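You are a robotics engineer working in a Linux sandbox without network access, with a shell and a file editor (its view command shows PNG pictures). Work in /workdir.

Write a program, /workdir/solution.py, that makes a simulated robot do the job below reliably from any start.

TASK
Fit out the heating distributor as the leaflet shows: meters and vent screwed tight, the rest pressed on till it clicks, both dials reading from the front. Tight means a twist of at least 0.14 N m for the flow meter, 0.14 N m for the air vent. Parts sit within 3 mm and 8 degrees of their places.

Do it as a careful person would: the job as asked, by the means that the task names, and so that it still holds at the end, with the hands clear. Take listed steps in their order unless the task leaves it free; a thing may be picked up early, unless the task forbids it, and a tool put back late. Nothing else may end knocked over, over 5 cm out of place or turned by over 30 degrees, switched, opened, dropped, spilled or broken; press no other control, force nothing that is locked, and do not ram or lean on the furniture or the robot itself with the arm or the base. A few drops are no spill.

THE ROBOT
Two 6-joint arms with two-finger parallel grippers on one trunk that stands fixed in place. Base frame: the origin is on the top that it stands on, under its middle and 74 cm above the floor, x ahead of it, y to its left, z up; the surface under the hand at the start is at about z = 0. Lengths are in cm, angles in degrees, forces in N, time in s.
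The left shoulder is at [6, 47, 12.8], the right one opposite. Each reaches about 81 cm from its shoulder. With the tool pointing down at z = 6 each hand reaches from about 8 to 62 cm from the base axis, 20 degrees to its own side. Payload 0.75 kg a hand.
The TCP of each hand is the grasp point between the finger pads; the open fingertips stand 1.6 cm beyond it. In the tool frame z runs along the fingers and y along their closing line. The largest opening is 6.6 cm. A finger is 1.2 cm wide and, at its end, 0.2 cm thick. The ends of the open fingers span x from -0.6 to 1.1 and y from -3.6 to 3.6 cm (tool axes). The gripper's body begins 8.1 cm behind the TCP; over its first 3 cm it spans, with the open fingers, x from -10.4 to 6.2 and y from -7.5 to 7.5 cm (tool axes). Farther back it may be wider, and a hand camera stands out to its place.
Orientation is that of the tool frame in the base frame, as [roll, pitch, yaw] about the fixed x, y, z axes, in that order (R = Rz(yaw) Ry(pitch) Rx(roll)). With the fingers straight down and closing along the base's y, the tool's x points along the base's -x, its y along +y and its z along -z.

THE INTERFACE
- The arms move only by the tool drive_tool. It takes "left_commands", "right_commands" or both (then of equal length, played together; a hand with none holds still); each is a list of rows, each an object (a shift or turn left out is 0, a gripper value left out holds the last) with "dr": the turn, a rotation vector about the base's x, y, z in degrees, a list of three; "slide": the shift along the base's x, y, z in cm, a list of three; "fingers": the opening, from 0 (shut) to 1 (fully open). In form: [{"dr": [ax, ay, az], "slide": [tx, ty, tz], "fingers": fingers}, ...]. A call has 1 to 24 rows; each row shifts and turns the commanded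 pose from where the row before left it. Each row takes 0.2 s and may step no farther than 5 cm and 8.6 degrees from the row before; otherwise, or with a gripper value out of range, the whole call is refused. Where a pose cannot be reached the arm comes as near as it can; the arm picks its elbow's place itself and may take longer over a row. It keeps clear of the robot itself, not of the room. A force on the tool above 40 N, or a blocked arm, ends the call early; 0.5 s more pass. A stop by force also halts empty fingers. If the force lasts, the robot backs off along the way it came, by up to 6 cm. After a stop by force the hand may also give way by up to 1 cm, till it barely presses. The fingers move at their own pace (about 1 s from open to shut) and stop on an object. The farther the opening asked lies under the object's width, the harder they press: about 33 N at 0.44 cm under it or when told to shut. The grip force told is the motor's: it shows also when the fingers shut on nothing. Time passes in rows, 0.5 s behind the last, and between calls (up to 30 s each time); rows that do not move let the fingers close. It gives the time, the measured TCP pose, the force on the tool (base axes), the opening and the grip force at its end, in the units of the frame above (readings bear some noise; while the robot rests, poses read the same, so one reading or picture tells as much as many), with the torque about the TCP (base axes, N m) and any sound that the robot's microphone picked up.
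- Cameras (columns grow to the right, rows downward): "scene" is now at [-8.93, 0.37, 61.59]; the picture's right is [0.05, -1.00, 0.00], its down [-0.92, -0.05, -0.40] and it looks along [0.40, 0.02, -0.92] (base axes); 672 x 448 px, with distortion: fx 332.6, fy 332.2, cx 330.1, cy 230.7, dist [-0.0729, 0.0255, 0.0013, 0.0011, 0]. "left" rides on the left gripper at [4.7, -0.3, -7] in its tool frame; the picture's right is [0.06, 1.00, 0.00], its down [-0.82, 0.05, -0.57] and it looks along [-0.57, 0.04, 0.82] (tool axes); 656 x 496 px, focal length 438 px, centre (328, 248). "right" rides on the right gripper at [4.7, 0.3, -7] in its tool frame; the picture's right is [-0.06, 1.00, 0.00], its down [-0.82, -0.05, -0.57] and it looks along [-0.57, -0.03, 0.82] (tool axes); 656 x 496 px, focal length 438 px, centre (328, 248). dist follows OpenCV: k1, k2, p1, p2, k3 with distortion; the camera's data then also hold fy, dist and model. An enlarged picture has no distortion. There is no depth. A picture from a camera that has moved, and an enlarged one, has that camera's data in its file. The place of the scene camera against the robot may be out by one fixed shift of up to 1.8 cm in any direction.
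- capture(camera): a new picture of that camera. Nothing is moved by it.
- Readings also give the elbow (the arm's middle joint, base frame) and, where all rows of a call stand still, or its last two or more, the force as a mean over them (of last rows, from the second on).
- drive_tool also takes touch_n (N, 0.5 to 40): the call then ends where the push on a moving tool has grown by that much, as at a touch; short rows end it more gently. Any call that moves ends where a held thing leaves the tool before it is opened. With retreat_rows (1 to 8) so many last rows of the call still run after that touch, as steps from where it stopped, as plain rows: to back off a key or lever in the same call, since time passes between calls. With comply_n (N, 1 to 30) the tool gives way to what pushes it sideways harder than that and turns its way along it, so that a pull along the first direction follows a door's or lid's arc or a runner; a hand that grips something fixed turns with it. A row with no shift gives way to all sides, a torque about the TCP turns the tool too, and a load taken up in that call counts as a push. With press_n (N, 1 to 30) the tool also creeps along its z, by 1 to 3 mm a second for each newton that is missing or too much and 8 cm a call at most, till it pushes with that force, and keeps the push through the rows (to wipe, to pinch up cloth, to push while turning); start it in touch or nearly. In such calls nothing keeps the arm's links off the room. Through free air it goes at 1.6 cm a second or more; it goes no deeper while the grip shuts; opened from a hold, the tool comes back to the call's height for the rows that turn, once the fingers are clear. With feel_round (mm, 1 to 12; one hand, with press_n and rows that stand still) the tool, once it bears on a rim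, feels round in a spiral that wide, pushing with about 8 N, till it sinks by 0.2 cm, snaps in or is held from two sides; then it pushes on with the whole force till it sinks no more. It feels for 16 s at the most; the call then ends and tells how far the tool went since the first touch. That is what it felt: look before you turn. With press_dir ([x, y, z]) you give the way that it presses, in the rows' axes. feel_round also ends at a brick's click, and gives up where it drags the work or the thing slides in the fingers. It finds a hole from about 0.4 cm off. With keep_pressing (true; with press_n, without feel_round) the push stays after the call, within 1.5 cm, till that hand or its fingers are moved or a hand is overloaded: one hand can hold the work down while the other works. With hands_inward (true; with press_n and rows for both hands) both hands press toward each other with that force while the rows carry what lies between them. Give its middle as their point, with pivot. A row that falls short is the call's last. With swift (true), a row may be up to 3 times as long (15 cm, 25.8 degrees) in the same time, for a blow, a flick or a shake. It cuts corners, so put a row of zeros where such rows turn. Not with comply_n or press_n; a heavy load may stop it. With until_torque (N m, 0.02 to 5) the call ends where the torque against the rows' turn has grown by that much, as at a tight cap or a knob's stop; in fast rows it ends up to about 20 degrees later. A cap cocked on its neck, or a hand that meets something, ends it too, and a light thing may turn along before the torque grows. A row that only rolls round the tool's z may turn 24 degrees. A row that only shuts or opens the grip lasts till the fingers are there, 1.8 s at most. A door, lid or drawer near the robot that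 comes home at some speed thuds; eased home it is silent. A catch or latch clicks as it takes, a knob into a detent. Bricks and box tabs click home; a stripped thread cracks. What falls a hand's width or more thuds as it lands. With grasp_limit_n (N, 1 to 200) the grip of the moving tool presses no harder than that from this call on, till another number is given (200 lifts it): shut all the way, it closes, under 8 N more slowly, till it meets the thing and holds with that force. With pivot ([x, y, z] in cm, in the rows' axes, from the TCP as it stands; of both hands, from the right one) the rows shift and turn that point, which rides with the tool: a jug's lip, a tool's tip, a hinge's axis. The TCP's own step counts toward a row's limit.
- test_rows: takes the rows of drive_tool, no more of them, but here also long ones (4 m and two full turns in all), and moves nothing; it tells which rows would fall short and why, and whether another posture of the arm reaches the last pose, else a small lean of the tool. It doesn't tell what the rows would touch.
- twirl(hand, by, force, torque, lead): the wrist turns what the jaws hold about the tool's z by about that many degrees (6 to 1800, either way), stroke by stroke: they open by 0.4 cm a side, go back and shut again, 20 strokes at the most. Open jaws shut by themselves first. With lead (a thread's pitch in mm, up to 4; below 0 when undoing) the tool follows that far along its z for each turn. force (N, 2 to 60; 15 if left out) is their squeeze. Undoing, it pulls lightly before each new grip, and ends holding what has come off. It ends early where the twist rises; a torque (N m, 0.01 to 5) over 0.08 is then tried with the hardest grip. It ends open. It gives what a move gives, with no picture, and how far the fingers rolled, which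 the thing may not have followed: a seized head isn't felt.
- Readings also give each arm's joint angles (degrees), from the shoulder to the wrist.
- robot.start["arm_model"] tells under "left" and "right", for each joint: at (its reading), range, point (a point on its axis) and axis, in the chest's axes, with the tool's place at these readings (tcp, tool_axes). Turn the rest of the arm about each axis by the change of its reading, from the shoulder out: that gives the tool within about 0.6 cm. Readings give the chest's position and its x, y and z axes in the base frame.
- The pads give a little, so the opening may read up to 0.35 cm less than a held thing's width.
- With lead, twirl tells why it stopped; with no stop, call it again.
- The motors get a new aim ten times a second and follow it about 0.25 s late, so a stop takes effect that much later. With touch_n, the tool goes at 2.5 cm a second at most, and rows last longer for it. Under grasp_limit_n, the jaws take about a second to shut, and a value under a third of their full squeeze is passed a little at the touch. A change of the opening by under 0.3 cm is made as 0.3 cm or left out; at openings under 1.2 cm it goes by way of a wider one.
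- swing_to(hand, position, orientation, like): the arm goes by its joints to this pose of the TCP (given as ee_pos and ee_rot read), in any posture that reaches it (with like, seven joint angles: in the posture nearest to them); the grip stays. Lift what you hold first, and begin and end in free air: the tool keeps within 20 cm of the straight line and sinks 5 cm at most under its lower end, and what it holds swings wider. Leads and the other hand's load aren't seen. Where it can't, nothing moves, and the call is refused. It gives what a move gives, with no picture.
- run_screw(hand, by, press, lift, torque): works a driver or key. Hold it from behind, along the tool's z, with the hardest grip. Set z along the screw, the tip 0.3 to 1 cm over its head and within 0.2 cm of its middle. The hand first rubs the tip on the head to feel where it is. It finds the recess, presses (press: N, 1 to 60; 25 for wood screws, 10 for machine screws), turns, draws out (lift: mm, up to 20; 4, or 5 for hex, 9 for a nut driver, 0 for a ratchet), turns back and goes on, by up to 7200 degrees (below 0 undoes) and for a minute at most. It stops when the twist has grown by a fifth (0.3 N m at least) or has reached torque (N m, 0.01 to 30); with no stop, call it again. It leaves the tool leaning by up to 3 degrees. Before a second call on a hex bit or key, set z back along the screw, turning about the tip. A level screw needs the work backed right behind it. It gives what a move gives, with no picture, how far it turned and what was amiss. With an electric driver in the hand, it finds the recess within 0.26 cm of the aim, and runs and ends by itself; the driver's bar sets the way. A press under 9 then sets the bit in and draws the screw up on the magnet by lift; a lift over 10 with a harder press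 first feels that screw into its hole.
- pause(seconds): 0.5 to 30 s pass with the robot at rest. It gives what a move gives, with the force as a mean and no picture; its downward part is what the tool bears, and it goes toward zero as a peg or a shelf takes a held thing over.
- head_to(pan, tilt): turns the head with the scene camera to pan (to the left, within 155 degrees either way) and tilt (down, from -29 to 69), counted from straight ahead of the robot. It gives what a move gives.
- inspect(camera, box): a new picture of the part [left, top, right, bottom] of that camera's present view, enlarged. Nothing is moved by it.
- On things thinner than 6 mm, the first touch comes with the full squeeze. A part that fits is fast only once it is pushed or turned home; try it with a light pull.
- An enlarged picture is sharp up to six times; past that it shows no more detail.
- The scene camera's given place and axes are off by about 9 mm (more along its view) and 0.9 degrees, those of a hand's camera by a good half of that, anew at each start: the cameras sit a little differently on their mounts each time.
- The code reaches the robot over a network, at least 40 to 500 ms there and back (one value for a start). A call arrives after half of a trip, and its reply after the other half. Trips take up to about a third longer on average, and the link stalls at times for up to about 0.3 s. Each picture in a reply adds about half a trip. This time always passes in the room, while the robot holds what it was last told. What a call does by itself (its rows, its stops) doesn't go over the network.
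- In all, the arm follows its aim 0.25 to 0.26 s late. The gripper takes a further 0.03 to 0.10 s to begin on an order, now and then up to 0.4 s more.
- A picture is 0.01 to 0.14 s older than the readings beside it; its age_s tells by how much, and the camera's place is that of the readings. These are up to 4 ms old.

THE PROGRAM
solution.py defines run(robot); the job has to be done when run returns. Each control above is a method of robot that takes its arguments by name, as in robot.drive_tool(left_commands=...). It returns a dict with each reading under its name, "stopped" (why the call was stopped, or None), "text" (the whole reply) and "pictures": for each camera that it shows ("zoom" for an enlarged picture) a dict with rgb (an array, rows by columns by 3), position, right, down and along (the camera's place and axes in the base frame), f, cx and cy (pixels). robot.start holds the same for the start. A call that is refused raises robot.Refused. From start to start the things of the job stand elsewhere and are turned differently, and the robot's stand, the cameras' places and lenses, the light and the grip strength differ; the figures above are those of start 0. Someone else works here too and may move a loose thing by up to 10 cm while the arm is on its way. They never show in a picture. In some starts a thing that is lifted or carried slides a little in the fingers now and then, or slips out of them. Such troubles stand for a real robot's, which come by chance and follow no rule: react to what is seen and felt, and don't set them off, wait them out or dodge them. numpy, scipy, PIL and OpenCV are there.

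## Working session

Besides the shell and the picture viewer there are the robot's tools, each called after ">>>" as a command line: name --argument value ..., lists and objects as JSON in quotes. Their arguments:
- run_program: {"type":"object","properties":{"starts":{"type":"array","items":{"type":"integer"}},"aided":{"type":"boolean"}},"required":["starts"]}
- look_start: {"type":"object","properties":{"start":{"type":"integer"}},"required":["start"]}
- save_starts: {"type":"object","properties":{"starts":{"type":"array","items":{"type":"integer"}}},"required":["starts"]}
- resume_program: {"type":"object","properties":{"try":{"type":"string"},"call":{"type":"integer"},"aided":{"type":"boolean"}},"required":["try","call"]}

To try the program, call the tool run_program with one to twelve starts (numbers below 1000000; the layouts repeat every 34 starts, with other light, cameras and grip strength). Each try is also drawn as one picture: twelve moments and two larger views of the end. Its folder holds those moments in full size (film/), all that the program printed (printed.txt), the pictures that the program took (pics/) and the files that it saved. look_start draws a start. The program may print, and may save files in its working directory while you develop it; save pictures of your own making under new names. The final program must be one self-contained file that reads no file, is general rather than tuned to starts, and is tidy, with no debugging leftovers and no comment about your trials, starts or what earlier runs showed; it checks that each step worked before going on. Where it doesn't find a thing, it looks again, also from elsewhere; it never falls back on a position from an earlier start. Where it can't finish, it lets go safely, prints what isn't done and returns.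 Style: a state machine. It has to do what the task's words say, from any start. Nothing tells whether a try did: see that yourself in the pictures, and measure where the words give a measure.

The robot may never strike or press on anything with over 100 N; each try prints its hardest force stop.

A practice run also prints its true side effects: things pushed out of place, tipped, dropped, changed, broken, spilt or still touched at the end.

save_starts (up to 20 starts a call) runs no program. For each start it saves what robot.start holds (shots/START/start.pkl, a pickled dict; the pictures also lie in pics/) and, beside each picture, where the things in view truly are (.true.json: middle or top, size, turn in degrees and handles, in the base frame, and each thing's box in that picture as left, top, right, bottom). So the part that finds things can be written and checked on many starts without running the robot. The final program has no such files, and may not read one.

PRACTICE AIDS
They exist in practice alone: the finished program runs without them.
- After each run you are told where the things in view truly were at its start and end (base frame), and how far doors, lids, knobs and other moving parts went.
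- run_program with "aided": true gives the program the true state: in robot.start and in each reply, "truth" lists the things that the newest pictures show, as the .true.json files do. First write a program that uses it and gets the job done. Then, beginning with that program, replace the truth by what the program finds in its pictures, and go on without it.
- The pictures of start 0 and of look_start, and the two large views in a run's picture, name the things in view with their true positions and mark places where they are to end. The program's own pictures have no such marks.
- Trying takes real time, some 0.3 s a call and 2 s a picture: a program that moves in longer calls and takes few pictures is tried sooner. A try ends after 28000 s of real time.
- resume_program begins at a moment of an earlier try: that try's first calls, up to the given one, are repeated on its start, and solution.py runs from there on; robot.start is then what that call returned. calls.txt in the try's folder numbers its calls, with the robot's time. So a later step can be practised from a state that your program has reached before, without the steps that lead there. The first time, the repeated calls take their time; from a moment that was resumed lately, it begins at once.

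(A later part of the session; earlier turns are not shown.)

```bash
cd /workdir && cat src/a_geometry.py src/b_models.py
```

```text
import functools
import itertools
from collections import namedtuple
from dataclasses import dataclass, field

import cv2
import numpy as np
from scipy.spatial import ConvexHull
from scipy.spatial.transform import Rotation

cv2.setNumThreads(1)

# ------------------------------------------------------------------ geometry
# Lengths are in cm and angles in degrees. A pose is a 4 x 4 matrix; a twist is a shift
# and a turn (a rotation vector) about the pose's own origin.

X, Y, Z = np.eye(3)


def length(v):
    return np.linalg.norm(v, axis=-1)


def unit(v):
    v = np.asarray(v, float)
    return v / np.maximum(length(v), 1e-12)[..., None]


def angle(a, b):
    return np.degrees(np.arccos(np.clip(np.sum(unit(a) * unit(b), -1), -1, 1)))


def bearing(v):
    return np.degrees(np.arctan2(v[..., 1], v[..., 0]))


def wrap(degrees):
    return (degrees + 180) % 360 - 180


def turn(vector):
    return cv2.Rodrigues(np.radians(np.asarray(vector, float)))[0]


def turn_of(matrix):
    return Rotation.from_matrix(matrix).as_rotvec(degrees=True)


def turn_between(a, b):
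    """The shortest turn that takes direction a to direction b."""
    axis = np.cross(a, b)
    if length(axis) < 1e-9:
        axis = np.cross(a, X if abs(a[0]) < 0.9 else Y)
    return turn(unit(axis) * angle(a, b))


def about(axis, degrees):
    """Poses turned about axis 0, 1 or 2, for one angle or an array of them."""
    a = np.radians(degrees)
    i, j = (axis + 1) % 3, (axis + 2) % 3
    result = np.zeros(np.shape(a) + (4, 4))
    result[..., 3, 3] = result[..., axis, axis] = 1
    result[..., i, i] = result[..., j, j] = np.cos(a)
    result[..., j, i] = np.sin(a)
    result[..., i, j] = -result[..., j, i]
    return result


def pose(position=(0, 0, 0), axes=np.eye(3)):
    result = np.eye(4)
    result[:3, :3], result[:3, 3] = axes, position
    return result


def along_axis(position, axis):
    return pose(position, turn_between(Z, unit(axis)))


def inverse(frame):
    return pose(-frame[:3, :3].T @ frame[:3, 3], frame[:3, :3].T)


def place(frame, points):
    return np.asarray(points, float) @ frame[:3, :3].T + frame[:3, 3]


def shifted(frame, shift):
    result = frame.copy()
    result[..., :3, 3] += shift
    return result


def nudged(frame, twist):
    return pose(frame[:3, 3] + twist[:3], turn(twist[3:]) @ frame[:3, :3])


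def twist_to(frame, goal):
    return np.r_[goal[:3, 3] - frame[:3, 3], turn_of(goal[:3, :3] @ frame[:3, :3].T)]


def certainty(spread, axes=np.eye(3)):
    """The information matrix of a twist with these standard deviations along the axes."""
    both = np.kron(np.eye(2), axes)
    return both @ np.diag(1 / np.square(spread)) @ both.T


def ramp(value, zero, one):
    return np.clip((value - zero) / (one - zero), 0, 1)


def grid(xs, ys):
    return np.stack(np.meshgrid(xs, ys, indexing="ij"), -1)


def line(a, b, spacing):
    return np.linspace(a, b, max(2, int(np.ceil(length(np.subtract(a, b)) / spacing)) + 1))


# -------------------------------------------------------------------- solids

class Lathe:
    """A solid of turned pieces, each (origin, axis, profile).

    A profile lists (radius, height, paint) corners; the paint is that of the band to the
    next corner. Pieces that are only round by approximation come under `rough`: they
    hide and block, but give no edges.
    """

    def __init__(self, pieces, rough=(), spacing=0.2):
        bands, paints, points, tangents, limbs = [], [], [], [], []
        for index, (origin, axis, profile) in enumerate([*pieces, *rough]):
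            frame, sharp = along_axis(origin, axis), index < len(pieces)
            for (r0, h0, paint), (r1, h1, _) in zip(profile, profile[1:]):
                bands.append([*origin, *frame[:3, 2], r0, h0, r1, h1 + 1e-3 * (h0 == h1)])
                paints.append(paint)
                limbs.append(round(abs(h1 - h0) / spacing) * sharp)
            for radius, height in dict.fromkeys(c[:2] for c in profile if c[0] > 0 and sharp):
                spokes = about(2, np.linspace(0, 360, 6 + int(6 * radius / spacing), endpoint=False))
                points.append(place(frame, spokes[:, :3, 0] * radius + Z * height))
                tangents.append(spokes[:, :3, 1] @ frame[:3, :3].T)
        self.bands, self.paints = np.array(bands), np.array(paints)
        self.rim_points, self.rim_tangents = np.vstack(points), np.vstack(tangents)
        self.limb_band = np.repeat(np.arange(len(bands)), limbs)
        self.limb_share = np.concatenate([(np.arange(n) + 0.5) / max(n, 1) for n in limbs])
        ends = np.vstack([self.bands[:, :3] + self.bands[:, 3:6] * self.bands[:, [k]] for k in (7, 9)])
        self.middle = (ends.min(0) + ends.max(0)) / 2
        self.size = np.hypot(length(ends - self.middle), np.r_[self.bands[:, 6], self.bands[:, 8]]).max()

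    def edges(self, eye):
        """Points and directions of the rims and of the outlines as seen from the eye."""
        band = self.bands[self.limb_band]
        origin, axis, (r0, h0, r1, h1) = band[:, :3], band[:, 3:6], band[:, 6:].T
        height = np.sum((eye - origin) * axis, 1)
        out = eye - origin - height[:, None] * axis
        slope, rise = (r1 - r0) / (h1 - h0), self.limb_share * (h1 - h0)
        cos = (r0 + slope * (height - h0)) / np.maximum(length(out), 1e-6)
        sin, keep = np.sqrt(1 - np.minimum(cos ** 2, 1)), np.abs(cos) < 0.99
        points, tangents = [self.rim_points], [self.rim_tangents]
        for side in (1, -1):
            spoke = cos[:, None] * unit(out) + side * sin[:, None] * np.cross(axis, unit(out))
            centre = origin + axis * (h0 + rise)[:, None]
            points.append((centre + spoke * (r0 + slope * rise)[:, None])[keep])
            tangents.append(unit(axis + spoke * slope[:, None])[keep])
        return np.vstack(points), np.vstack(tangents)

    def meet(self, eye, rays):
        """How far each unit ray from the eye goes till it meets each band."""
        origin, axis, (r0, h0, r1, h1) = self.bands[:, :3], self.bands[:, 3:6], self.bands[:, 6:].T
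        offset, slope = eye - origin, (r1 - r0) / (h1 - h0)
        height = np.sum(offset * axis, 1)
        radius = r0 + slope * (height - h0)
        climb = rays @ axis.T
        a = 1 - climb ** 2 * (1 + slope ** 2)
        b = rays @ offset.T - climb * (height + slope * radius)
        square = b * b - a * (np.sum(offset ** 2, 1) - height ** 2 - radius ** 2)
        ray, band = np.nonzero((square > 0) & (a != 0))
        a, b, root = a[ray, band], b[ray, band], np.sqrt(square[ray, band])
        found = np.full(len(ray), np.inf)
        for t in ((-b - root) / a, (-b + root) / a):
            share = (height[band] + t * climb[ray, band] - h0[band]) / (h1 - h0)[band]
            found = np.where((share >= 0) & (share <= 1) & (t > 0) & (t < found), t, found)
        result = np.full(climb.shape, np.inf)
        result[ray, band] = found
        return result

    def depth(self, eye, rays):
        return self.meet(eye, rays).min(1)

    @functools.cache
    def skin(self, spacing):
        """Points all over the surface."""
        points = []
        for band in self.bands:
            spokes = about(2, np.linspace(0, 360, 6 + int(6.3 * max(band[6::2]) / spacing)))[:, :3, 0]
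            circles = [spokes * radius + Z * height for radius, height in line(band[6:8], band[8:], spacing)]
            points.append(place(along_axis(band[:3], band[3:6]), np.vstack(circles)))
        return np.vstack(points)


class Block:
    """A convex solid, given by its corners."""

    def __init__(self, corners):
        self.corners = np.array(corners, float)
        self.planes = np.unique(ConvexHull(self.corners).equations.round(6), axis=0)
        self.middle = (self.corners.min(0) + self.corners.max(0)) / 2
        self.size = length(self.corners - self.middle).max()

    def depth(self, eye, rays):
        closing = rays @ self.planes[:, :3].T
        t = -(self.planes[:, :3] @ eye + self.planes[:, 3]) / np.where(closing == 0, 1e-12, closing)
        enter, leave = np.where(closing < 0, t, 0).max(1), np.where(closing >= 0, t, np.inf).min(1)
        return np.where(enter < leave, enter, np.inf)


def box(xs, ys, zs):
    return Block(list(itertools.product(xs, ys, zs)))


class Wire:
    """Straight edges, each given by its two ends, and the blocks that hide some of them."""

    def __init__(self, segments, spacing, blocks=()):
        runs = [line(a, b, spacing) for a, b in segments]
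        self.points = np.vstack(runs)
        self.tangents = np.vstack([np.tile(unit(run[-1] - run[0]), (len(run), 1)) for run in runs])
        self.blocks = blocks
        self.middle = self.points.mean(0)
        self.size = length(self.points - self.middle).max()

    def edges(self, eye):
        return self.points, self.tangents

    def depth(self, eye, rays):
        return np.min([np.full(len(rays), np.inf), *(block.depth(eye, rays) for block in self.blocks)], 0)


def framework(blocks, spacing):
    """Boxes as one solid with edges."""
    return Wire([(a, b) for block in blocks for a, b in itertools.combinations(block.corners, 2)
                 if np.sum(a != b) == 1], spacing, blocks)


Body = namedtuple("Body", "solid pose")


def first_hit(bodies, eye, rays):
    """How far each unit ray from the eye goes till it meets one of the bodies."""
    nearest = np.full(len(rays), np.inf)
    for solid, frame in bodies:
        middle = place(frame, solid.middle) - eye
        near = np.flatnonzero(middle @ middle - np.maximum(rays @ middle, 0) ** 2 < solid.size ** 2)
        if len(near):
            depth = solid.depth(place(inverse(frame), eye), rays[near] @ frame[:3, :3])
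            nearest[near] = np.minimum(nearest[near], depth)
    return nearest


# -------------------------------------------------------------------- models

FULL_OPENING, FINGERTIP, PAD_MIDDLE = 6.6, 1.55, 0.3
FINGER_CORNERS = np.array([(-0.1, 0, 1.55), (0.8, 0, 1.55), (-0.1, 0.15, 1.55), (0.8, 0.15, 1.55),
                           (-2.2, 0.45, -4.7), (-2.2, 0.9, -4.7), (1.9, 0.45, -4.7), (1.9, 3.6, -4.7)])
KNUCKLE_CORNERS = np.array([(2.15, 0.4, -4.1), (2.15, 3.5, -4.1), (2.75, 0.45, -4.6), (2.75, 4.0, -4.6),
                            (2.75, 0.45, -8.1), (2.75, 4.2, -8.1), (1.2, 0.45, -8.1), (1.2, 4.2, -8.1),
                            (1.2, 0.4, -4.1), (1.2, 3.5, -4.1)])
FINGER_BLOCKS = {side: [Block(corners * [1, side, 1]) for corners in (FINGER_CORNERS, KNUCKLE_CORNERS)]
                 for side in (1, -1)}
OPEN_FINGER_EDGES = Wire([(np.multiply(a, [1, side, 1]), np.multiply(b, [1, side, 1]))
                          for side in (1, -1) for a, b in [((0.77, 3.263, 1.538), (-0.07, 3.263, 1.538)),
                                                           ((-0.128, 3.27, 1.447), (-1.51, 3.596, -3.0)),
                                                           ((0.972, 3.237, 1.428), (1.896, 5.059, -3.0))]], 0.06)


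HAND_BLOCKS = [box((-3.2, 3.2), (-7.5, 7.5), (-12, -8.1)),      # the rails that the fingers run on
               box((-10.4, 0), (-3.2, 3.2), (-14, -8.1)),       # a bracket
               box((2.8, 7.0), (-2.8, 2.8), (-11, -5.8)),       # the camera
               box((-3.5, 3.5), (-3.5, 3.5), (-23, -12))]       # the wrist

# The robot's stands: the post of the head and the two arms' bases.
POST = box((-14, 2.5), (-2.5, 2.5), (0, 70))
STANDS = [box((-20, 5.5), (-5.5, 5.5), (0, 3))]
for _y in (47, -47):
    STANDS += [Block([(x, _y + y, z) for x, y in ((16.2, 6), (10, 12), (-20, 12), (16.2, -6), (10, -12), (-20, -12))
                      for z in (0, 2.5)]), box((-20, 13), (_y - 7.5, _y + 7.5), (0, 16))]


def finger_bodies(tool, opening):
    return [Body(block, tool @ pose(Y * side * opening / 2)) for side in (1, -1) for block in FINGER_BLOCKS[side]]


# The distributor's frame: x along the bars away from the dials, y toward the red bar, z from the table.
BAR_Y, BAR_Z, PORT_TOP, VALVE_SHOULDER, SOCKET_TOP = 3.6, 5.8, 9.08, 8.08, 9.8
CIRCUIT_X, VENT_X, SOCKET_X = (-7.1, -1.6, 3.9, 9.4), 14.8, -12.8


def painted(paint, *corners):
    return [(radius, height, paint) for radius, height in corners]


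def drum(paint, radius, low, high):
    return painted(paint, (0, low), (radius, low), (radius, high), (0, high))


def distributor_solid():
    pieces, rough = [], []
    for y, colour in ((BAR_Y, "red"), (-BAR_Y, "blue")):
        bar = (0, y, BAR_Z)
        pieces.append((bar, X, [(1.7, -14.48, "brass"), (1.7, -11.48, colour), (1.7, -10.8, "brass"),
                                (1.7, 16.33, "brass"), (0, 16.33, "brass")]))
        pieces += [(bar, X, drum("grey", 1.87, x - 0.68, x + 0.68)) for x in (-9.79, 12.1)]
        pieces.append(((SOCKET_X, y, 0), Z, painted(colour, (1.1, BAR_Z), (1.1, SOCKET_TOP), (0.58, SOCKET_TOP),
                                                    (0.43, SOCKET_TOP - 0.12), (0, SOCKET_TOP - 0.12))))
        rough.append((bar, X, drum("grey", 2.1, -16.4, -14.55)))
    port = painted("brass", (1.59, BAR_Z), (1.59, PORT_TOP), (0.84, PORT_TOP), (0.69, PORT_TOP - 0.15),
                   (0, PORT_TOP - 0.15))
    valve = painted("brass", (1.48, BAR_Z), (1.48, VALVE_SHOULDER), (1.0, VALVE_SHOULDER), (1.0, 9.12),
                    (0.85, 9.28), (0, 9.28))
    pieces += [((x, BAR_Y, 0), Z, port) for x in (*CIRCUIT_X, VENT_X)]
    pieces += [((x, -BAR_Y, 0), Z, valve) for x in CIRCUIT_X]
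    return Lathe(pieces, rough, spacing=0.25)


DISTRIBUTOR = distributor_solid()
DISTRIBUTOR_FEET = [box((-11, 13.3), (-5, 5), (0, 4.5)),
                    *(box((x - 1.1, x + 1.1), (-7.3, 7.3), (0, 1.5)) for x in (-9.79, 12.1))]
DISTRIBUTOR_MARKS = ([((x, y, BAR_Z + 0.8), "brass", 1) for x in np.arange(-8, 16.5, 2) for y in (BAR_Y, -BAR_Y)]
                     + [((SOCKET_X, BAR_Y, 9), "red", 5), ((SOCKET_X, -BAR_Y, 9), "blue", 5)])

# The bench is the board with its rails and racks. Its frame lies on the table under the
# board's middle, with x toward the leaflet.
BOARD_TOP, BOARD_HALF = 1.2, np.array([14.8, 43.05])
RACK_X, RAIL_Y, RAIL_TOP = 9.47, 42.68, 1.9
BENCH = framework([box((-14.8, 14.8), (-43.05, 43.05), (0, BOARD_TOP)),
                   box((-14.8, 14.8), (42.3, 43.05), (BOARD_TOP, RAIL_TOP)),
                   box((-14.8, 14.8), (-43.05, -42.3), (BOARD_TOP, RAIL_TOP)),
                   box((7.78, 11.16), (19.73, 40.55), (BOARD_TOP, 2.65)),
                   box((7.78, 11.16), (-39.53, -21.0), (BOARD_TOP, 3.48))], 0.5)
BENCH_MARKS = [((x, y, RAIL_TOP), "orange", 1) for x in np.linspace(-14.4, 14.4, 17) for y in (RAIL_Y, -RAIL_Y)]
TABLE_LOW, TABLE_HIGH = np.array([-42, -60]), np.array([40, 60])

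# The leaflet leans back on a wedge behind the board. Its frame lies under the middle of its lower edge.
LEAFLET_MARKS = [mark for white, inset in ((1, 0.5), (-1, -0.5)) for mark in
                 [((inset, y, 0.3), "white", white) for y in range(-20, 21, 4)]
                 + [((0.53 * z, side * (21.2 - inset), z), "white", 2 * white) for z in (3, 8) for side in (1, -1)]]
LEAFLET = [box((0.53 * z - 0.5, 22), (-21.6, 21.6), (0, z + 2)) for z in np.arange(0, 28, 2.0)]


@dataclass(eq=False)
class Kind:
    """A kind of part. Its frame has z along its axis and the origin at its lower end when fitted."""
    name: str
    profile: list
    seats: list             # its origin when home, in the distributor's frame
    entry: float            # how far over home it must be to clear its seat
    paint: str              # the paint that gives it away, and the least area of it that shows
    area: float
    tilts: tuple            # how it may come to rest, the usual ways first
    holes: tuple = ()       # its origin when it stands in a rack, in the bench's frame

    def __post_init__(self):
        self.solid = Lathe([((0, 0, 0), Z, self.profile)], spacing=0.12)
        self.radius, self.height = np.array([corner[:2] for corner in self.profile]).max(0)


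def dial_kind(colour, y):
    profile = (painted("grey", (0, 0), (0.4, 0)) + painted(colour, (0.4, 2.0), (2.0, 2.0), (2.0, 3.25))
               + painted("white", (1.72, 3.38), (0, 3.38)))
    return Kind(colour + " dial", profile, [(SOCKET_X, y, SOCKET_TOP - 2.0)], entry=2.0, paint=colour, area=0.8,
                tilts=((0, 51, 180), (15, 32, 70, 90, 110, 160)), holes=[(RACK_X, y, 1.48) for y in (-30.3, -23.4)])


STEM = painted("brass", (0, 0), (0.46, 0), (0.61, 0.15))
METER = Kind("flow meter",
             STEM + painted("black", (0.61, 1.22), (1.17, 1.22), (1.17, 3.27), (1.02, 3.43))
             + painted("clear", (0.69, 3.43), (0.69, 6.6), (0.5, 6.8), (0, 6.8)),
             [(x, BAR_Y, PORT_TOP - 1.22) for x in CIRCUIT_X], entry=1.22, paint="black", area=1.5,
             tilts=((0, 92), (75, 108)), holes=[(RACK_X, 21.73 + 5.6 * k, 1.42) for k in range(4)])
VENT = Kind("air vent",
            STEM + painted("brass", (0.61, 1.22), (1.38, 1.22), (1.38, 5.0), (1.18, 5.2))
            + painted("black", (0.5, 5.2), (0.5, 5.9), (0, 5.9)),
            [(VENT_X, BAR_Y, PORT_TOP - 1.22)], entry=1.22, paint="brass", area=2.0,
            tilts=((0, 90), (75, 105)), holes=[(RACK_X, -37.17, 2.24)])
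COLLAR = Kind("lock collar",
              painted("red", (1.25, 0), (1.7, 0), (1.7, 1.23), (1.35, 1.27), (1.25, 1.16), (1.25, 0)),
              [(x, BAR_Y, PORT_TOP) for x in CIRCUIT_X], entry=5.6, paint="red", area=0.9,
              tilts=((0,), (15, 30, 45, 60, 88)))
RING = Kind("adaptor ring",
            painted("grey", (1.04, 0), (1.61, 0), (1.61, 0.88), (1.49, 1.01), (1.16, 1.01), (1.04, 0.88), (1.04, 0)),
            [(x, -BAR_Y, VALVE_SHOULDER) for x in CIRCUIT_X], entry=1.75, paint="grey", area=0.9,
            tilts=((0,), (15, 30, 45, 60, 88)))
ACTUATOR = Kind("actuator head",
                painted("hollow", (0, 1.5), (1.65, 1.5)) + painted("white", (1.65, 0), (2.0, 0), (2.0, 4.5), (1.7, 4.8))
                + painted("blue", (0.9, 4.8), (0.9, 5.03), (0, 5.03)),
                [(x, -BAR_Y, VALVE_SHOULDER) for x in CIRCUIT_X], entry=1.75, paint="white", area=3.5,
                tilts=((0, 90, 180), (18, 72, 108, 162)))
RED_DIAL, BLUE_DIAL = dial_kind("red", BAR_Y), dial_kind("blue", -BAR_Y)
NEEDLE = 150       # the bearing, on an upright dial, of the number that its needle points to
KINDS = (METER, VENT, COLLAR, RING, ACTUATOR, RED_DIAL, BLUE_DIAL)      # in the leaflet's order


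# ------------------------------------------------------------------- terrain

class Terrain:
    """A map of how high things stand."""

    CELL, CORNER, SHAPE = 0.2, np.array([-24, -72]), np.array([520, 720])

    def __init__(self, bodies):
        self.heights = np.zeros(self.SHAPE, np.float32)
        blocks = [place(frame, solid.corners) for solid, frame in bodies if isinstance(solid, Block)]
        for corners in sorted(blocks, key=lambda corners: corners[:, 2].max()):
            outline = cv2.convexHull(((corners[:, :2] - self.CORNER) / self.CELL - 0.5).astype(np.float32))
            cv2.fillConvexPoly(self.heights, np.round(outline[..., ::-1] * 16).astype(np.int32),
                               corners[:, 2].max(), shift=4)
        for solid, frame in bodies:
            if isinstance(solid, Lathe):
                points = place(frame, solid.skin(0.14))
                np.maximum.at(self.heights.ravel(), self.cells(points), points[:, 2].astype(np.float32))
        self.layers = {0: self.heights}

    def cells(self, points):
        i, j = (np.clip(((points[..., k] - self.CORNER[k]) / self.CELL).astype(int), 0, self.SHAPE[k] - 1)
                for k in (0, 1))
        return i * self.SHAPE[1] + j

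    def height(self, points, margin=0.0):
        """The greatest height within a margin round each point; with a margin below 0, the least."""
        steps = round(margin / self.CELL)
        if steps not in self.layers:
            disc = cv2.getStructuringElement(cv2.MORPH_ELLIPSE, (2 * abs(steps) + 1,) * 2)
            self.layers[steps] = (cv2.dilate if steps > 0 else cv2.erode)(self.heights, disc)
        return self.layers[steps].ravel()[self.cells(points)]

    def headroom(self, points, margin=0.0):
        return (points[..., 2] - self.height(points, margin)).min(-1)
```

```bash
cd /workdir && cat src/c_vision.py src/d_kinematics.py src/e_arm.py
```

```text
# ------------------------------------------------------------------ pictures

Fit = namedtuple("Fit", "pose support count information")


def redrawn(picture, focal, centre, size):
    """A picture as a lens without distortion would have taken it."""
    lens = np.array([[picture["f"], 0, picture["cx"] - 0.5],
                     [0, picture.get("fy", picture["f"]), picture["cy"] - 0.5], [0, 0, 1]])
    ideal = np.array([[focal, 0, centre[0]], [0, focal, centre[1]], [0, 0, 1]])
    maps = cv2.initUndistortRectifyMap(lens, np.array(picture.get("dist", [0] * 5), float), None, ideal,
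                                       tuple(size), cv2.CV_32FC1)
    return cv2.remap(picture["rgb"], *maps, cv2.INTER_CUBIC)


def mosaic(whole, tiles, zoom=2.7):
    """One sharp picture from a plain one and enlargements of it, matched in exposure."""
    focal = whole["f"] * zoom
    corners = np.array([(np.array(corner) - (tile["cx"], tile["cy"])) * focal / tile["f"]
                        for tile in tiles for corner in ((0, 0), tile["rgb"].shape[1::-1])])
    centre, size = -corners.min(0), np.ptp(corners, axis=0).astype(int)
    rough = redrawn(whole, focal, centre, size)
    sharp = rough.astype(np.float32)
    for tile in tiles:
        part = redrawn(tile, focal, centre, size)
        inside = cv2.erode(part.any(2).astype(np.uint8), np.ones((5, 5))) > 0
        a, b = rough[inside][::7].astype(float), part[inside][::7].astype(float)
        fair = (np.minimum(a, b).min(1) > 20) & (np.maximum(a, b).max(1) < 250)
        sharp[inside] = part[inside] * np.median(a[fair] / b[fair], 0)
    return {"rgb": sharp, "f": focal, "cx": centre[0] + 0.5, "cy": centre[1] + 0.5}


class View:
    """A picture and the true pose of its camera."""

    def __init__(self, picture, camera, source=None):
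        self.rgb, self.camera = picture["rgb"], camera
        self.source = source    # the camera's name and what the robot told of its place
        self.riders = []        # bodies that block the view, in the camera's frame
        self.focal = picture["f"]
        self.centre = np.array([picture["cx"], picture["cy"]], float) - 0.5
        if np.any(picture.get("dist", 0)):
            self.rgb = redrawn(picture, self.focal, self.centre, self.rgb.shape[1::-1])
        self.size = np.array(self.rgb.shape[1::-1])
        self.colours = cv2.GaussianBlur(self.rgb.astype(np.float32), (0, 0), 0.7)
        self.tone = np.log(self.colours + 25)
        self.gain = np.ones(3, np.float32)

    @property
    def eye(self):
        return self.camera[:3, 3]

    @property
    def blockers(self):
        return [Body(solid, self.camera @ frame) for solid, frame in self.riders]

    def pixels(self, points):
        local = place(inverse(self.camera), points)
        return local[..., :2] / np.maximum(local[..., 2:], 1e-3) * self.focal + self.centre

    def rays(self, pixels):
        flat = (np.asarray(pixels, float) - self.centre) / self.focal
        return unit(np.concatenate([flat, np.ones_like(flat[..., :1])], -1)) @ self.camera[:3, :3].T

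    def at_height(self, pixels, height):
        rays = self.rays(pixels)
        return self.eye + rays * ((height - self.eye[2]) / np.minimum(rays[..., 2], -1e-3))[..., None]

    def scale(self, point):
        """Pixels per cm at a point."""
        return self.focal / max((point - self.eye) @ self.camera[:3, 2], 1.0)

    def shows(self, points, others=(), border=4):
        pixels, span = self.pixels(points), length(points - self.eye)
        seen = np.all((pixels > border) & (pixels < self.size - 1 - border), 1)
        rays = unit(points[seen] - self.eye)
        seen[seen] = first_hit([*self.blockers, *others], self.eye, rays) > span[seen] - 0.25
        return seen

    def sample(self, points):
        """The colours at an array of points, in rows and columns."""
        return cv2.remap(self.colours, self.pixels(points).astype(np.float32), None, cv2.INTER_LINEAR) / self.gain

    def bare(self, points, others):
        """Whether the lines of sight through these points are in the picture and meet none of the bodies."""
        flat = points.reshape(-1, 3)
        pixels = self.pixels(flat)
        seen = np.all((pixels > 2) & (pixels < self.size - 3), 1)
        seen[seen] = np.isinf(first_hit([*self.blockers, *others], self.eye, unit(flat[seen] - self.eye)))
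        return seen.reshape(points.shape[:-1])

    def across(self, point, reach, spacing):
        """A square grid of points round this one, facing the camera, and the grid's axes."""
        axes = turn_between(self.camera[:3, 2], unit(point - self.eye)) @ self.camera[:3, :3]
        steps = np.arange(-round(reach / spacing), round(reach / spacing) + 1) * spacing
        return point + grid(steps, steps) @ axes[:, :2].T, axes

    def open_edges(self, solid, frame, others):
        """The edge samples of a solid that nothing hides, in the solid's own frame."""
        eye = place(inverse(frame), self.eye)
        points, tangents = solid.edges(eye)
        seen = self.shows(place(frame, points), others)
        points, tangents = points[seen], tangents[seen]
        seen = solid.depth(eye, unit(points - eye)) > length(points - eye) - 0.25
        return points[seen], tangents[seen]

    def outline(self, frame, points, tangents):
        """Pixels and normals of edge samples, and how a twist moves them along the normals."""
        world = place(frame, points)
        pixels = self.pixels(world)
        run = unit(self.pixels(place(frame, points + 1e-3 * tangents)) - pixels)
        normals = np.c_[-run[:, 1], run[:, 0]]
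        depth = (world - self.eye) @ self.camera[:3, 2]
        slope = np.c_[normals * self.focal, -np.sum(normals * (pixels - self.centre), 1)]
        slope = slope @ self.camera[:3, :3].T / depth[:, None]
        return pixels, normals, np.c_[slope, np.radians(np.cross(world - frame[:3, 3], slope))]

    def steps_across(self, pixels, normals, reach):
        """Offsets and weights of the colour steps along each normal."""
        offsets = np.arange(-reach - 2, reach + 3)
        side, strip = np.c_[normals[:, 1], -normals[:, 0]], 0
        for k in (-1.5, 0, 1.5):
            grid = (pixels + k * side)[:, None] + offsets[None, :, None] * normals[:, None]
            strip = strip + cv2.remap(self.tone, grid.astype(np.float32), None, cv2.INTER_LINEAR,
                                      borderMode=cv2.BORDER_REPLICATE)
        step = length(strip[:, 2:] - strip[:, :-2]) / 6
        a, b, c = step[:, :-2], step[:, 1:-1], step[:, 2:]
        peak = (b >= a) & (b > c)
        fine = np.where(peak, 0.5 * (a - c) / np.minimum(a - 2 * b + c, -1e-9), 0)
        return offsets[2:-2] + fine, np.where(peak, b ** 2 / (b ** 2 + 0.05 ** 2), 0)

    def refine(self, solid, expected, prior, others=(), start=None, widths=(3, 2, 1.4, 1, 1)):
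        """Draws the solid's edges onto the picture's, held to the expected pose by the prior."""
        frame = expected if start is None else start
        for stage, width in enumerate(widths):
            if stage in (0, len(widths) - 2):
                points, tangents = self.open_edges(solid, frame, others)
                if len(points) < 15:
                    return Fit(frame, 0.0, 0, np.zeros((6, 6)))
            pixels, normals, motion = self.outline(frame, points, tangents)
            offsets, weights = self.steps_across(pixels, normals, int(2.5 * width + 2))
            astray, twist = twist_to(expected, frame), np.zeros(6)
            for _ in range(5):
                pull = weights * np.exp(-0.5 * ((offsets - (motion @ twist)[:, None]) / width) ** 2)
                total = pull.sum(1)
                weighted = motion.T * (total / (total + 0.3) / (6 * width ** 2))
                information = weighted @ motion
                aims = np.sum(pull * offsets, 1) / (total + 1e-9)
                twist = np.linalg.solve(information + prior, weighted @ aims - prior @ astray)
            frame = nudged(frame, twist)
        return Fit(frame, np.minimum(total, 1).mean(), len(points), information)

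    def guesses(self, solid, frame, others, reach, spins=(0,), zooms=(1,)):
        """Poses near this one whose edges best match the picture's edge directions."""
        points, tangents = self.open_edges(solid, frame, others)
        if len(points) < 15:
            return []
        small = cv2.pyrDown(self.tone)
        gx, gy = cv2.Sobel(small, -1, 1, 0) / 8, cv2.Sobel(small, -1, 0, 1) / 8
        grain = np.dstack([np.sum(gx * gx - gy * gy, 2), np.sum(2 * gx * gy, 2)])
        grain = cv2.GaussianBlur(grain / (length(grain)[..., None] + 0.06 ** 2), (0, 0), 1.0)
        reach, rim = int(reach / 2) + 1, 30
        grain = np.pad(grain.astype(np.float32), [(reach + rim,) * 2] * 2 + [(0, 0)])
        middle = place(frame, points).mean(0)
        ray, found = middle - self.eye, []
        for spin, zoom in itertools.product(spins, zooms):
            trial = pose(self.eye + ray * zoom, turn(unit(ray) * spin)) @ shifted(frame, -middle)
            pixels, normals, _ = self.outline(trial, points, tangents)
            cells = np.clip(np.round(pixels / 2).astype(int) + rim, 0, self.size // 2 + 2 * rim - 1)
            low, high = cells.min(0), cells.max(0) + 1
            stamp = np.zeros((*(high - low)[::-1], 2), np.float32)
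            np.add.at(stamp, tuple((cells - low).T[::-1]),
                      np.c_[normals[:, 0] ** 2 - normals[:, 1] ** 2, 2 * normals[:, 0] * normals[:, 1]])
            window = grain[low[1]:high[1] + 2 * reach, low[0]:high[0] + 2 * reach]
            _, best, _, where = cv2.minMaxLoc(cv2.matchTemplate(window, stamp, cv2.TM_CCORR))
            aim = self.rays(self.pixels(middle) + 2.0 * (np.array(where) - reach))
            found.append((best, pose(self.eye, turn_between(unit(ray), aim)) @ shifted(trial, -self.eye)))
        return [guess for _, guess in sorted(found, key=lambda pair: -pair[0])[:3]]

    def locate(self, solid, expected, prior, others=(), start=None):
        """Fits a solid, searching as widely as the prior leaves open."""
        points, tangents = self.open_edges(solid, expected, others)
        if len(points) < 15:
            return Fit(expected, 0.0, 0, np.zeros((6, 6)))
        motion, spread = self.outline(expected, points, tangents)[2], np.linalg.inv(prior)
        reach = 2 * np.sqrt(np.percentile(np.sum(motion @ spread * motion, 1), 80))
        starts = [expected if start is None else start]
        if reach > 6 and start is None:
            wide = reach > 40
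            starts += self.guesses(solid, expected, others, min(reach, 120),
                                   (-6, -4, -2, 0, 2, 4, 6) if wide else (0,), (0.96, 1, 1.04) if wide else (1,))
        fits = [self.refine(solid, expected, prior, others, start) for start in starts]
        return max(fits, key=lambda fit: fit.support * min(1, fit.count / len(points)))


# ---------------------------------------------------------------- kinematics
# Joints: waist, shoulder, elbow, forearm roll, wrist pitch, wrist roll.

HANDS = ("left", "right")
SHOULDER = {"left": np.array([6, 47, 12.8]), "right": np.array([6, -47, 12.8])}
UPPER_ARM, FOREARM, HAND_LENGTH, UPPER_ARM_BEND = 30.585, 30.0, 19.97, 11.227
JOINT_LOW = np.array([-170, -98, 22, -165, 8, -168])
JOINT_HIGH = np.array([170, 66, 172, 165, 121, 168])
POINTING_DOWN = about(1, 180)


def links(hand, joints):
    """The poses of elbow, wrist and tool, for one set of joint angles or many."""
    q = np.moveaxis(np.asarray(joints, float), -1, 0)
    elbow = pose(SHOULDER[hand]) @ about(2, q[0]) @ about(1, q[1] + UPPER_ARM_BEND) @ pose(Z * UPPER_ARM)
    wrist = elbow @ about(1, q[2] - 90 - UPPER_ARM_BEND) @ pose(X * FOREARM) @ about(0, q[3])
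    return elbow, wrist, wrist @ about(1, q[4] + 90) @ about(2, q[5]) @ pose(Z * HAND_LENGTH)


def tool_at(hand, joints):
    return links(hand, joints)[2]


def joints_for(hand, tool):
    """The elbow-up joint angles for tool poses; out of reach, the elbow comes out straight."""
    wrist = tool[..., :3, 3] - HAND_LENGTH * tool[..., :3, 2] - SHOULDER[hand]
    span = length(wrist)
    rise = np.arccos(np.clip((UPPER_ARM ** 2 + span ** 2 - FOREARM ** 2) / (2 * UPPER_ARM * span), -1, 1))
    fold = np.arccos(np.clip((span ** 2 - UPPER_ARM ** 2 - FOREARM ** 2) / (2 * UPPER_ARM * FOREARM), -1, 1))
    waist = bearing(wrist)
    shoulder = angle(wrist, Z) - np.degrees(rise) - UPPER_ARM_BEND
    elbow = np.degrees(fold) + UPPER_ARM_BEND
    rest = np.swapaxes(about(2, waist) @ about(1, shoulder + elbow), -1, -2) @ tool
    roll = np.degrees(np.arctan2(rest[..., 1, 2], rest[..., 0, 2]))
    pitch = np.degrees(np.arccos(np.clip(rest[..., 2, 2], -1, 1)))
    spin = np.degrees(np.arctan2(rest[..., 2, 1], -rest[..., 2, 0]))
    return np.stack([waist, shoulder, elbow, roll, pitch, spin], -1)


def joint_margin(joints):
    return np.minimum(joints - JOINT_LOW, JOINT_HIGH - joints).min(-1)


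def jacobian(hand, joints):
    """The tool's twist per degree of each joint."""
    tools = tool_at(hand, joints + np.vstack([np.zeros(6), np.eye(6) * 0.01]))
    return np.array([twist_to(tools[0], tool) for tool in tools[1:]]).T / 0.01


def read_pose(reply, hand):
    axes = Rotation.from_euler("xyz", reply[hand + "_ee_rot"], degrees=True).as_matrix()
    return pose(reply[hand + "_ee_pos"], axes)


def camera_pose(picture):
    u, _, vt = np.linalg.svd(np.array([picture["right"], picture["down"], picture["along"]]).T)
    return pose(picture["position"], u @ vt)


# --------------------------------------------------------------- calibration

class Calibration:
    """A Kalman filter over what is unknown at a start, fed by pictures of known shapes.

    Its state holds each arm's joint offsets and camera mount error, the scene camera's
    error, and the x, y and yaw of the distributor and of the bench.
    """

    OFFSETS = {"left": slice(0, 6), "right": slice(6, 12)}
    MOUNT = {"left": slice(12, 18), "right": slice(18, 24), "scene": slice(24, 30)}
    SITE = {DISTRIBUTOR: slice(30, 33), BENCH: slice(33, 36)}
    NOISE = {DISTRIBUTOR: np.diag(np.square([0.02, 0.02, 0.03, 0.07, 0.07, 0.07])),
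             BENCH: np.diag(np.square([0.1, 0.1, 0.15, 0.3, 0.3, 0.2]))}

    def __init__(self, start):
        joints, mount = [0.7, 0.7, 0.8, 2.2, 2.2, 2.5], [0.5] * 3 + [0.35] * 3
        self.state = np.zeros(36)
        self.spread = np.diag(np.square(joints * 2 + mount * 2 + [1.2] * 3 + [0.7] * 3 + [2.0] * 6))
        self.nominal = {hand: inverse(read_pose(start, hand)) @ camera_pose(start["pictures"][hand])
                        for hand in HANDS}

    def offsets(self, hand):
        return self.state[self.OFFSETS[hand]]

    def mount(self, hand, state=None):
        return nudged(self.nominal[hand], (self.state if state is None else state)[self.MOUNT[hand]])

    def camera(self, name, told, state=None):
        """A camera's true pose from its arm's read joints or, for the scene camera, its told pose."""
        state = self.state if state is None else state
        if name == "scene":
            return told @ nudged(np.eye(4), state[self.MOUNT[name]])
        return tool_at(name, told + state[self.OFFSETS[name]]) @ self.mount(name, state)

    def site(self, solid, state=None):
        x, y, yaw = (self.state if state is None else state)[self.SITE[solid]]
        return pose((x, y, 0)) @ about(2, yaw)

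    def set_site(self, solid, frame, doubt):
        index = self.SITE[solid]
        self.state[index] = *frame[:2, 3], bearing(frame[:3, 0])
        self.spread[index] = self.spread[:, index] = 0
        self.loosen(solid, doubt)

    def loosen(self, solid, doubt):
        """Allows for a solid having shifted by about this much."""
        self.spread[self.SITE[solid], self.SITE[solid]] += np.diag(np.square([doubt, doubt, 2 * doubt]))

    def slopes(self, predict, state):
        base = predict(state)
        turns = np.array([predict(state + step) for step in np.eye(len(state)) * 1e-4])
        spin = Rotation.from_matrix(turns[:, :3, :3] @ base[:3, :3].T).as_rotvec(degrees=True)
        return base, np.c_[turns[:, :3, 3] - base[:3, 3], spin].T / 1e-4

    def observe(self, view, solid, predict, noise, others=(), least=0.55, start=None):
        """Fits a solid whose apparent pose depends on the state, and learns from the fit."""
        expected, slopes = self.slopes(predict, self.state)
        prior = np.linalg.inv(4 * (slopes @ self.spread @ slopes.T + noise))
        fit = view.locate(solid, expected, prior, others, start)
        if fit.support < least or fit.count < 100:
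            return None
        noise = noise + np.linalg.inv(fit.information + 1e-3 * np.eye(6))
        state = self.state
        for _ in range(3):
            surprise = twist_to(expected, fit.pose) + slopes @ (state - self.state)
            weight = np.linalg.inv(slopes @ self.spread @ slopes.T + noise)
            gain = self.spread @ slopes.T @ weight
            state, shrink = self.state + gain @ surprise, gain @ slopes
            if np.abs(gain @ surprise).max() < 0.2:
                break
            expected, slopes = self.slopes(predict, state)
        if surprise @ weight @ surprise > (200 if fit.support > 0.68 and fit.count > 500 else 40):
            return None
        self.state, self.spread = state, self.spread - shrink @ self.spread
        self.spread = (self.spread + self.spread.T) / 2
        return fit

    def see(self, view, solid, others=()):
        """Learns from the distributor or the bench in a view, and updates the view's camera."""
        camera = view.camera
        near = view.at_height(view.centre, PORT_TOP) - self.site(solid)[:3, 3]
        lever = np.eye(6)
        lever[:3, 3:] = np.radians(np.cross(np.eye(3), near))
        fit = self.observe(view, solid,
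                           lambda state: camera @ inverse(self.camera(*view.source, state)) @ self.site(solid, state),
                           lever @ self.NOISE[solid] @ lever.T, others)
        if fit and solid is DISTRIBUTOR and view.source[0] != "scene":
            view.camera = self.site(solid) @ inverse(fit.pose) @ camera
        else:
            view.camera = self.camera(*view.source)
        return fit

    def view(self, picture, name, told, opening=None):
        view = View(picture, self.camera(name, told), (name, told))
        if name != "scene":
            view.riders = finger_bodies(inverse(self.mount(name)), opening)
        return view

    def see_fingers(self, picture, hand):
        """Learns the camera's place on the hand from the edges of the dark, open fingers."""
        view = View(picture, self.mount(hand))
        points, tangents = OPEN_FINGER_EDGES.points[::9], OPEN_FINGER_EDGES.tangents[::9]
        pixels, normals, _ = view.outline(np.eye(4), points, tangents)
        normals *= np.where(view.bare(view.eye + view.rays(pixels + 40 * normals), finger_bodies(np.eye(4), FULL_OPENING)),
                            1, -1)[:, None]
        slopes = np.dstack(np.gradient(cv2.GaussianBlur(view.tone.mean(2), (0, 0), 4), axis=(1, 0)))
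        slopes = np.pad(slopes / (length(slopes)[..., None] + 0.03), ((1, 1), (1, 1), (0, 0)))
        shifts = np.array(list(itertools.product(np.arange(-2.1, 2.11, 0.12), repeat=3)))
        pixels = np.clip(view.pixels(points + shifts[:, None]) + 1.5, 0, view.size + 1).astype(int)
        best = shifts[np.sum(slopes[pixels[..., 1], pixels[..., 0]] * normals, (1, 2)).argmax()]
        start = view.refine(OPEN_FINGER_EDGES, pose(best), certainty([0.3] * 6), widths=(8, 6, 4, 2)).pose
        return self.observe(view, OPEN_FINGER_EDGES, lambda state: view.camera @ inverse(self.mount(hand, state)),
                            np.diag(np.square([0.02, 0.02, 0.04, 0.2, 0.2, 0.2])), least=0.8, start=start)


# ------------------------------------------------------------------- the arm

STIFFNESS = np.radians([43, 265, 227, 10.4, 37, 10.4]) * 100    # N cm per degree of each joint
ROW_SHIFT, ROW_TURN, CALL_ROWS = 4.0, 8.3, 24


class Arm:
    """Moves one arm in true joint angles, allowing for its offsets, sag and friction."""

    def __init__(self, robot, hand, calibration):
        self.robot, self.hand, self.calibration = robot, hand, calibration
        self.note(robot.start)
        self.command = tool_at(hand, self.read + self.lag(self.read, np.zeros(6)))

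    def note(self, reply):
        self.reply = reply
        self.read = joints_for(self.hand, read_pose(reply, self.hand))
        self.opening = reply[self.hand + "_width"]

    @property
    def joints(self):
        return self.read + self.calibration.offsets(self.hand)

    @property
    def tool(self):
        return tool_at(self.hand, self.joints)

    def lag(self, joints, ways):
        """By how much the command leads each joint when that last moved this way (-1 to 1)."""
        elbow, wrist, tool = (frame[:3, 3] for frame in links(self.hand, joints))
        out = about(2, joints[0])[:3, 0]
        masses = ((0.8, SHOULDER[self.hand] * 0.3 + elbow * 0.7), (0.75, (elbow + wrist) / 2),
                  (0.7, wrist * 0.55 + tool * 0.45))
        load = sum(0.0981 * mass * (centre - SHOULDER[self.hand]) @ out for mass, centre in masses)
        middle = np.array([0, -0.19 * load, -0.43, 0, 0, 0])
        return middle + ways * np.array([0.13, 0.56 + 0.1 * load, 0.43, 0.17, 0.23, 0.16])

    def drive(self, commands, opening=None, **options):
        """Leads the command through these poses; tells whether it got to the last one."""
        rows, last = [], self.command
        for goal in commands:
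            twist = twist_to(last, goal)
            count = int(max(length(twist[:3]) / ROW_SHIFT, length(twist[3:]) / ROW_TURN)) + 1
            rows += [twist / count] * count
            last = goal
        for first in range(0, len(rows), CALL_ROWS):
            batch = [{"slide": row[:3].tolist(), "dr": row[3:].tolist()} for row in rows[first:first + CALL_ROWS]]
            if opening is not None:
                batch[0]["fingers"] = float(np.clip(opening / FULL_OPENING, 0, 1))
            self.note(self.robot.drive_tool(**{self.hand + "_commands": batch}, **options))
            if self.reply["stopped"]:
                self.resume()
                return False
        self.command = last
        return True

    def resume(self):
        """After a stop the robot carries on from where the arm stands."""
        self.command = tool_at(self.hand, self.read + self.lag(self.read, np.zeros(6)))

    def follow(self, path, opening=None, pace=1.0, **options):
        """Runs through true joint angles, straight from one to the next in joint space."""
        path = np.vstack([self.joints, path]) - self.calibration.offsets(self.hand)
        commands, ways = [], np.zeros(6)
        for a, b in zip(path, path[1:]):
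            ways = np.clip((b - a) / 0.08, -1, 1)
            trail = tool_at(self.hand, np.linspace(a, b, 5))
            twists = np.array([twist_to(p, q) for p, q in zip(trail, trail[1:])])
            count = max(length(twists[:, :3]).sum() / ROW_SHIFT, length(twists[:, 3:]).sum() / ROW_TURN) / pace
            stops = np.linspace(a, b, int(1.1 * count) + 2)[1:]
            commands += [tool_at(self.hand, stop + self.lag(stop, ways)) for stop in stops]
        arrived = self.drive(commands, opening, **options)
        if arrived:
            moved = np.abs(path[-1] - path[-2]) > 0.5
            believed = joints_for(self.hand, self.command)
            self.command = tool_at(self.hand, believed + 0.6 * moved * (self.read - path[-1]))
        return arrived

    def settle(self, goal, tolerance=0.08, tries=5):
        """Brings the tool to a true pose within a tolerance, a degree counting as a millimetre."""
        for _ in range(tries):
            twist = twist_to(self.tool, goal)
            if length(twist[:3]) < tolerance and length(twist[3:]) < 10 * tolerance:
                return True
            self.follow([joints_for(self.hand, goal)])
        return False

    def grip(self, opening, **options):
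        row = {"fingers": float(np.clip(opening / FULL_OPENING, 0, 1))}
        self.note(self.robot.drive_tool(**{self.hand + "_commands": [row]}, **options))

    def look(self):
        picture = self.robot.capture(camera=self.hand)["pictures"][self.hand]
        return self.calibration.view(picture, self.hand, self.read, self.opening)
```

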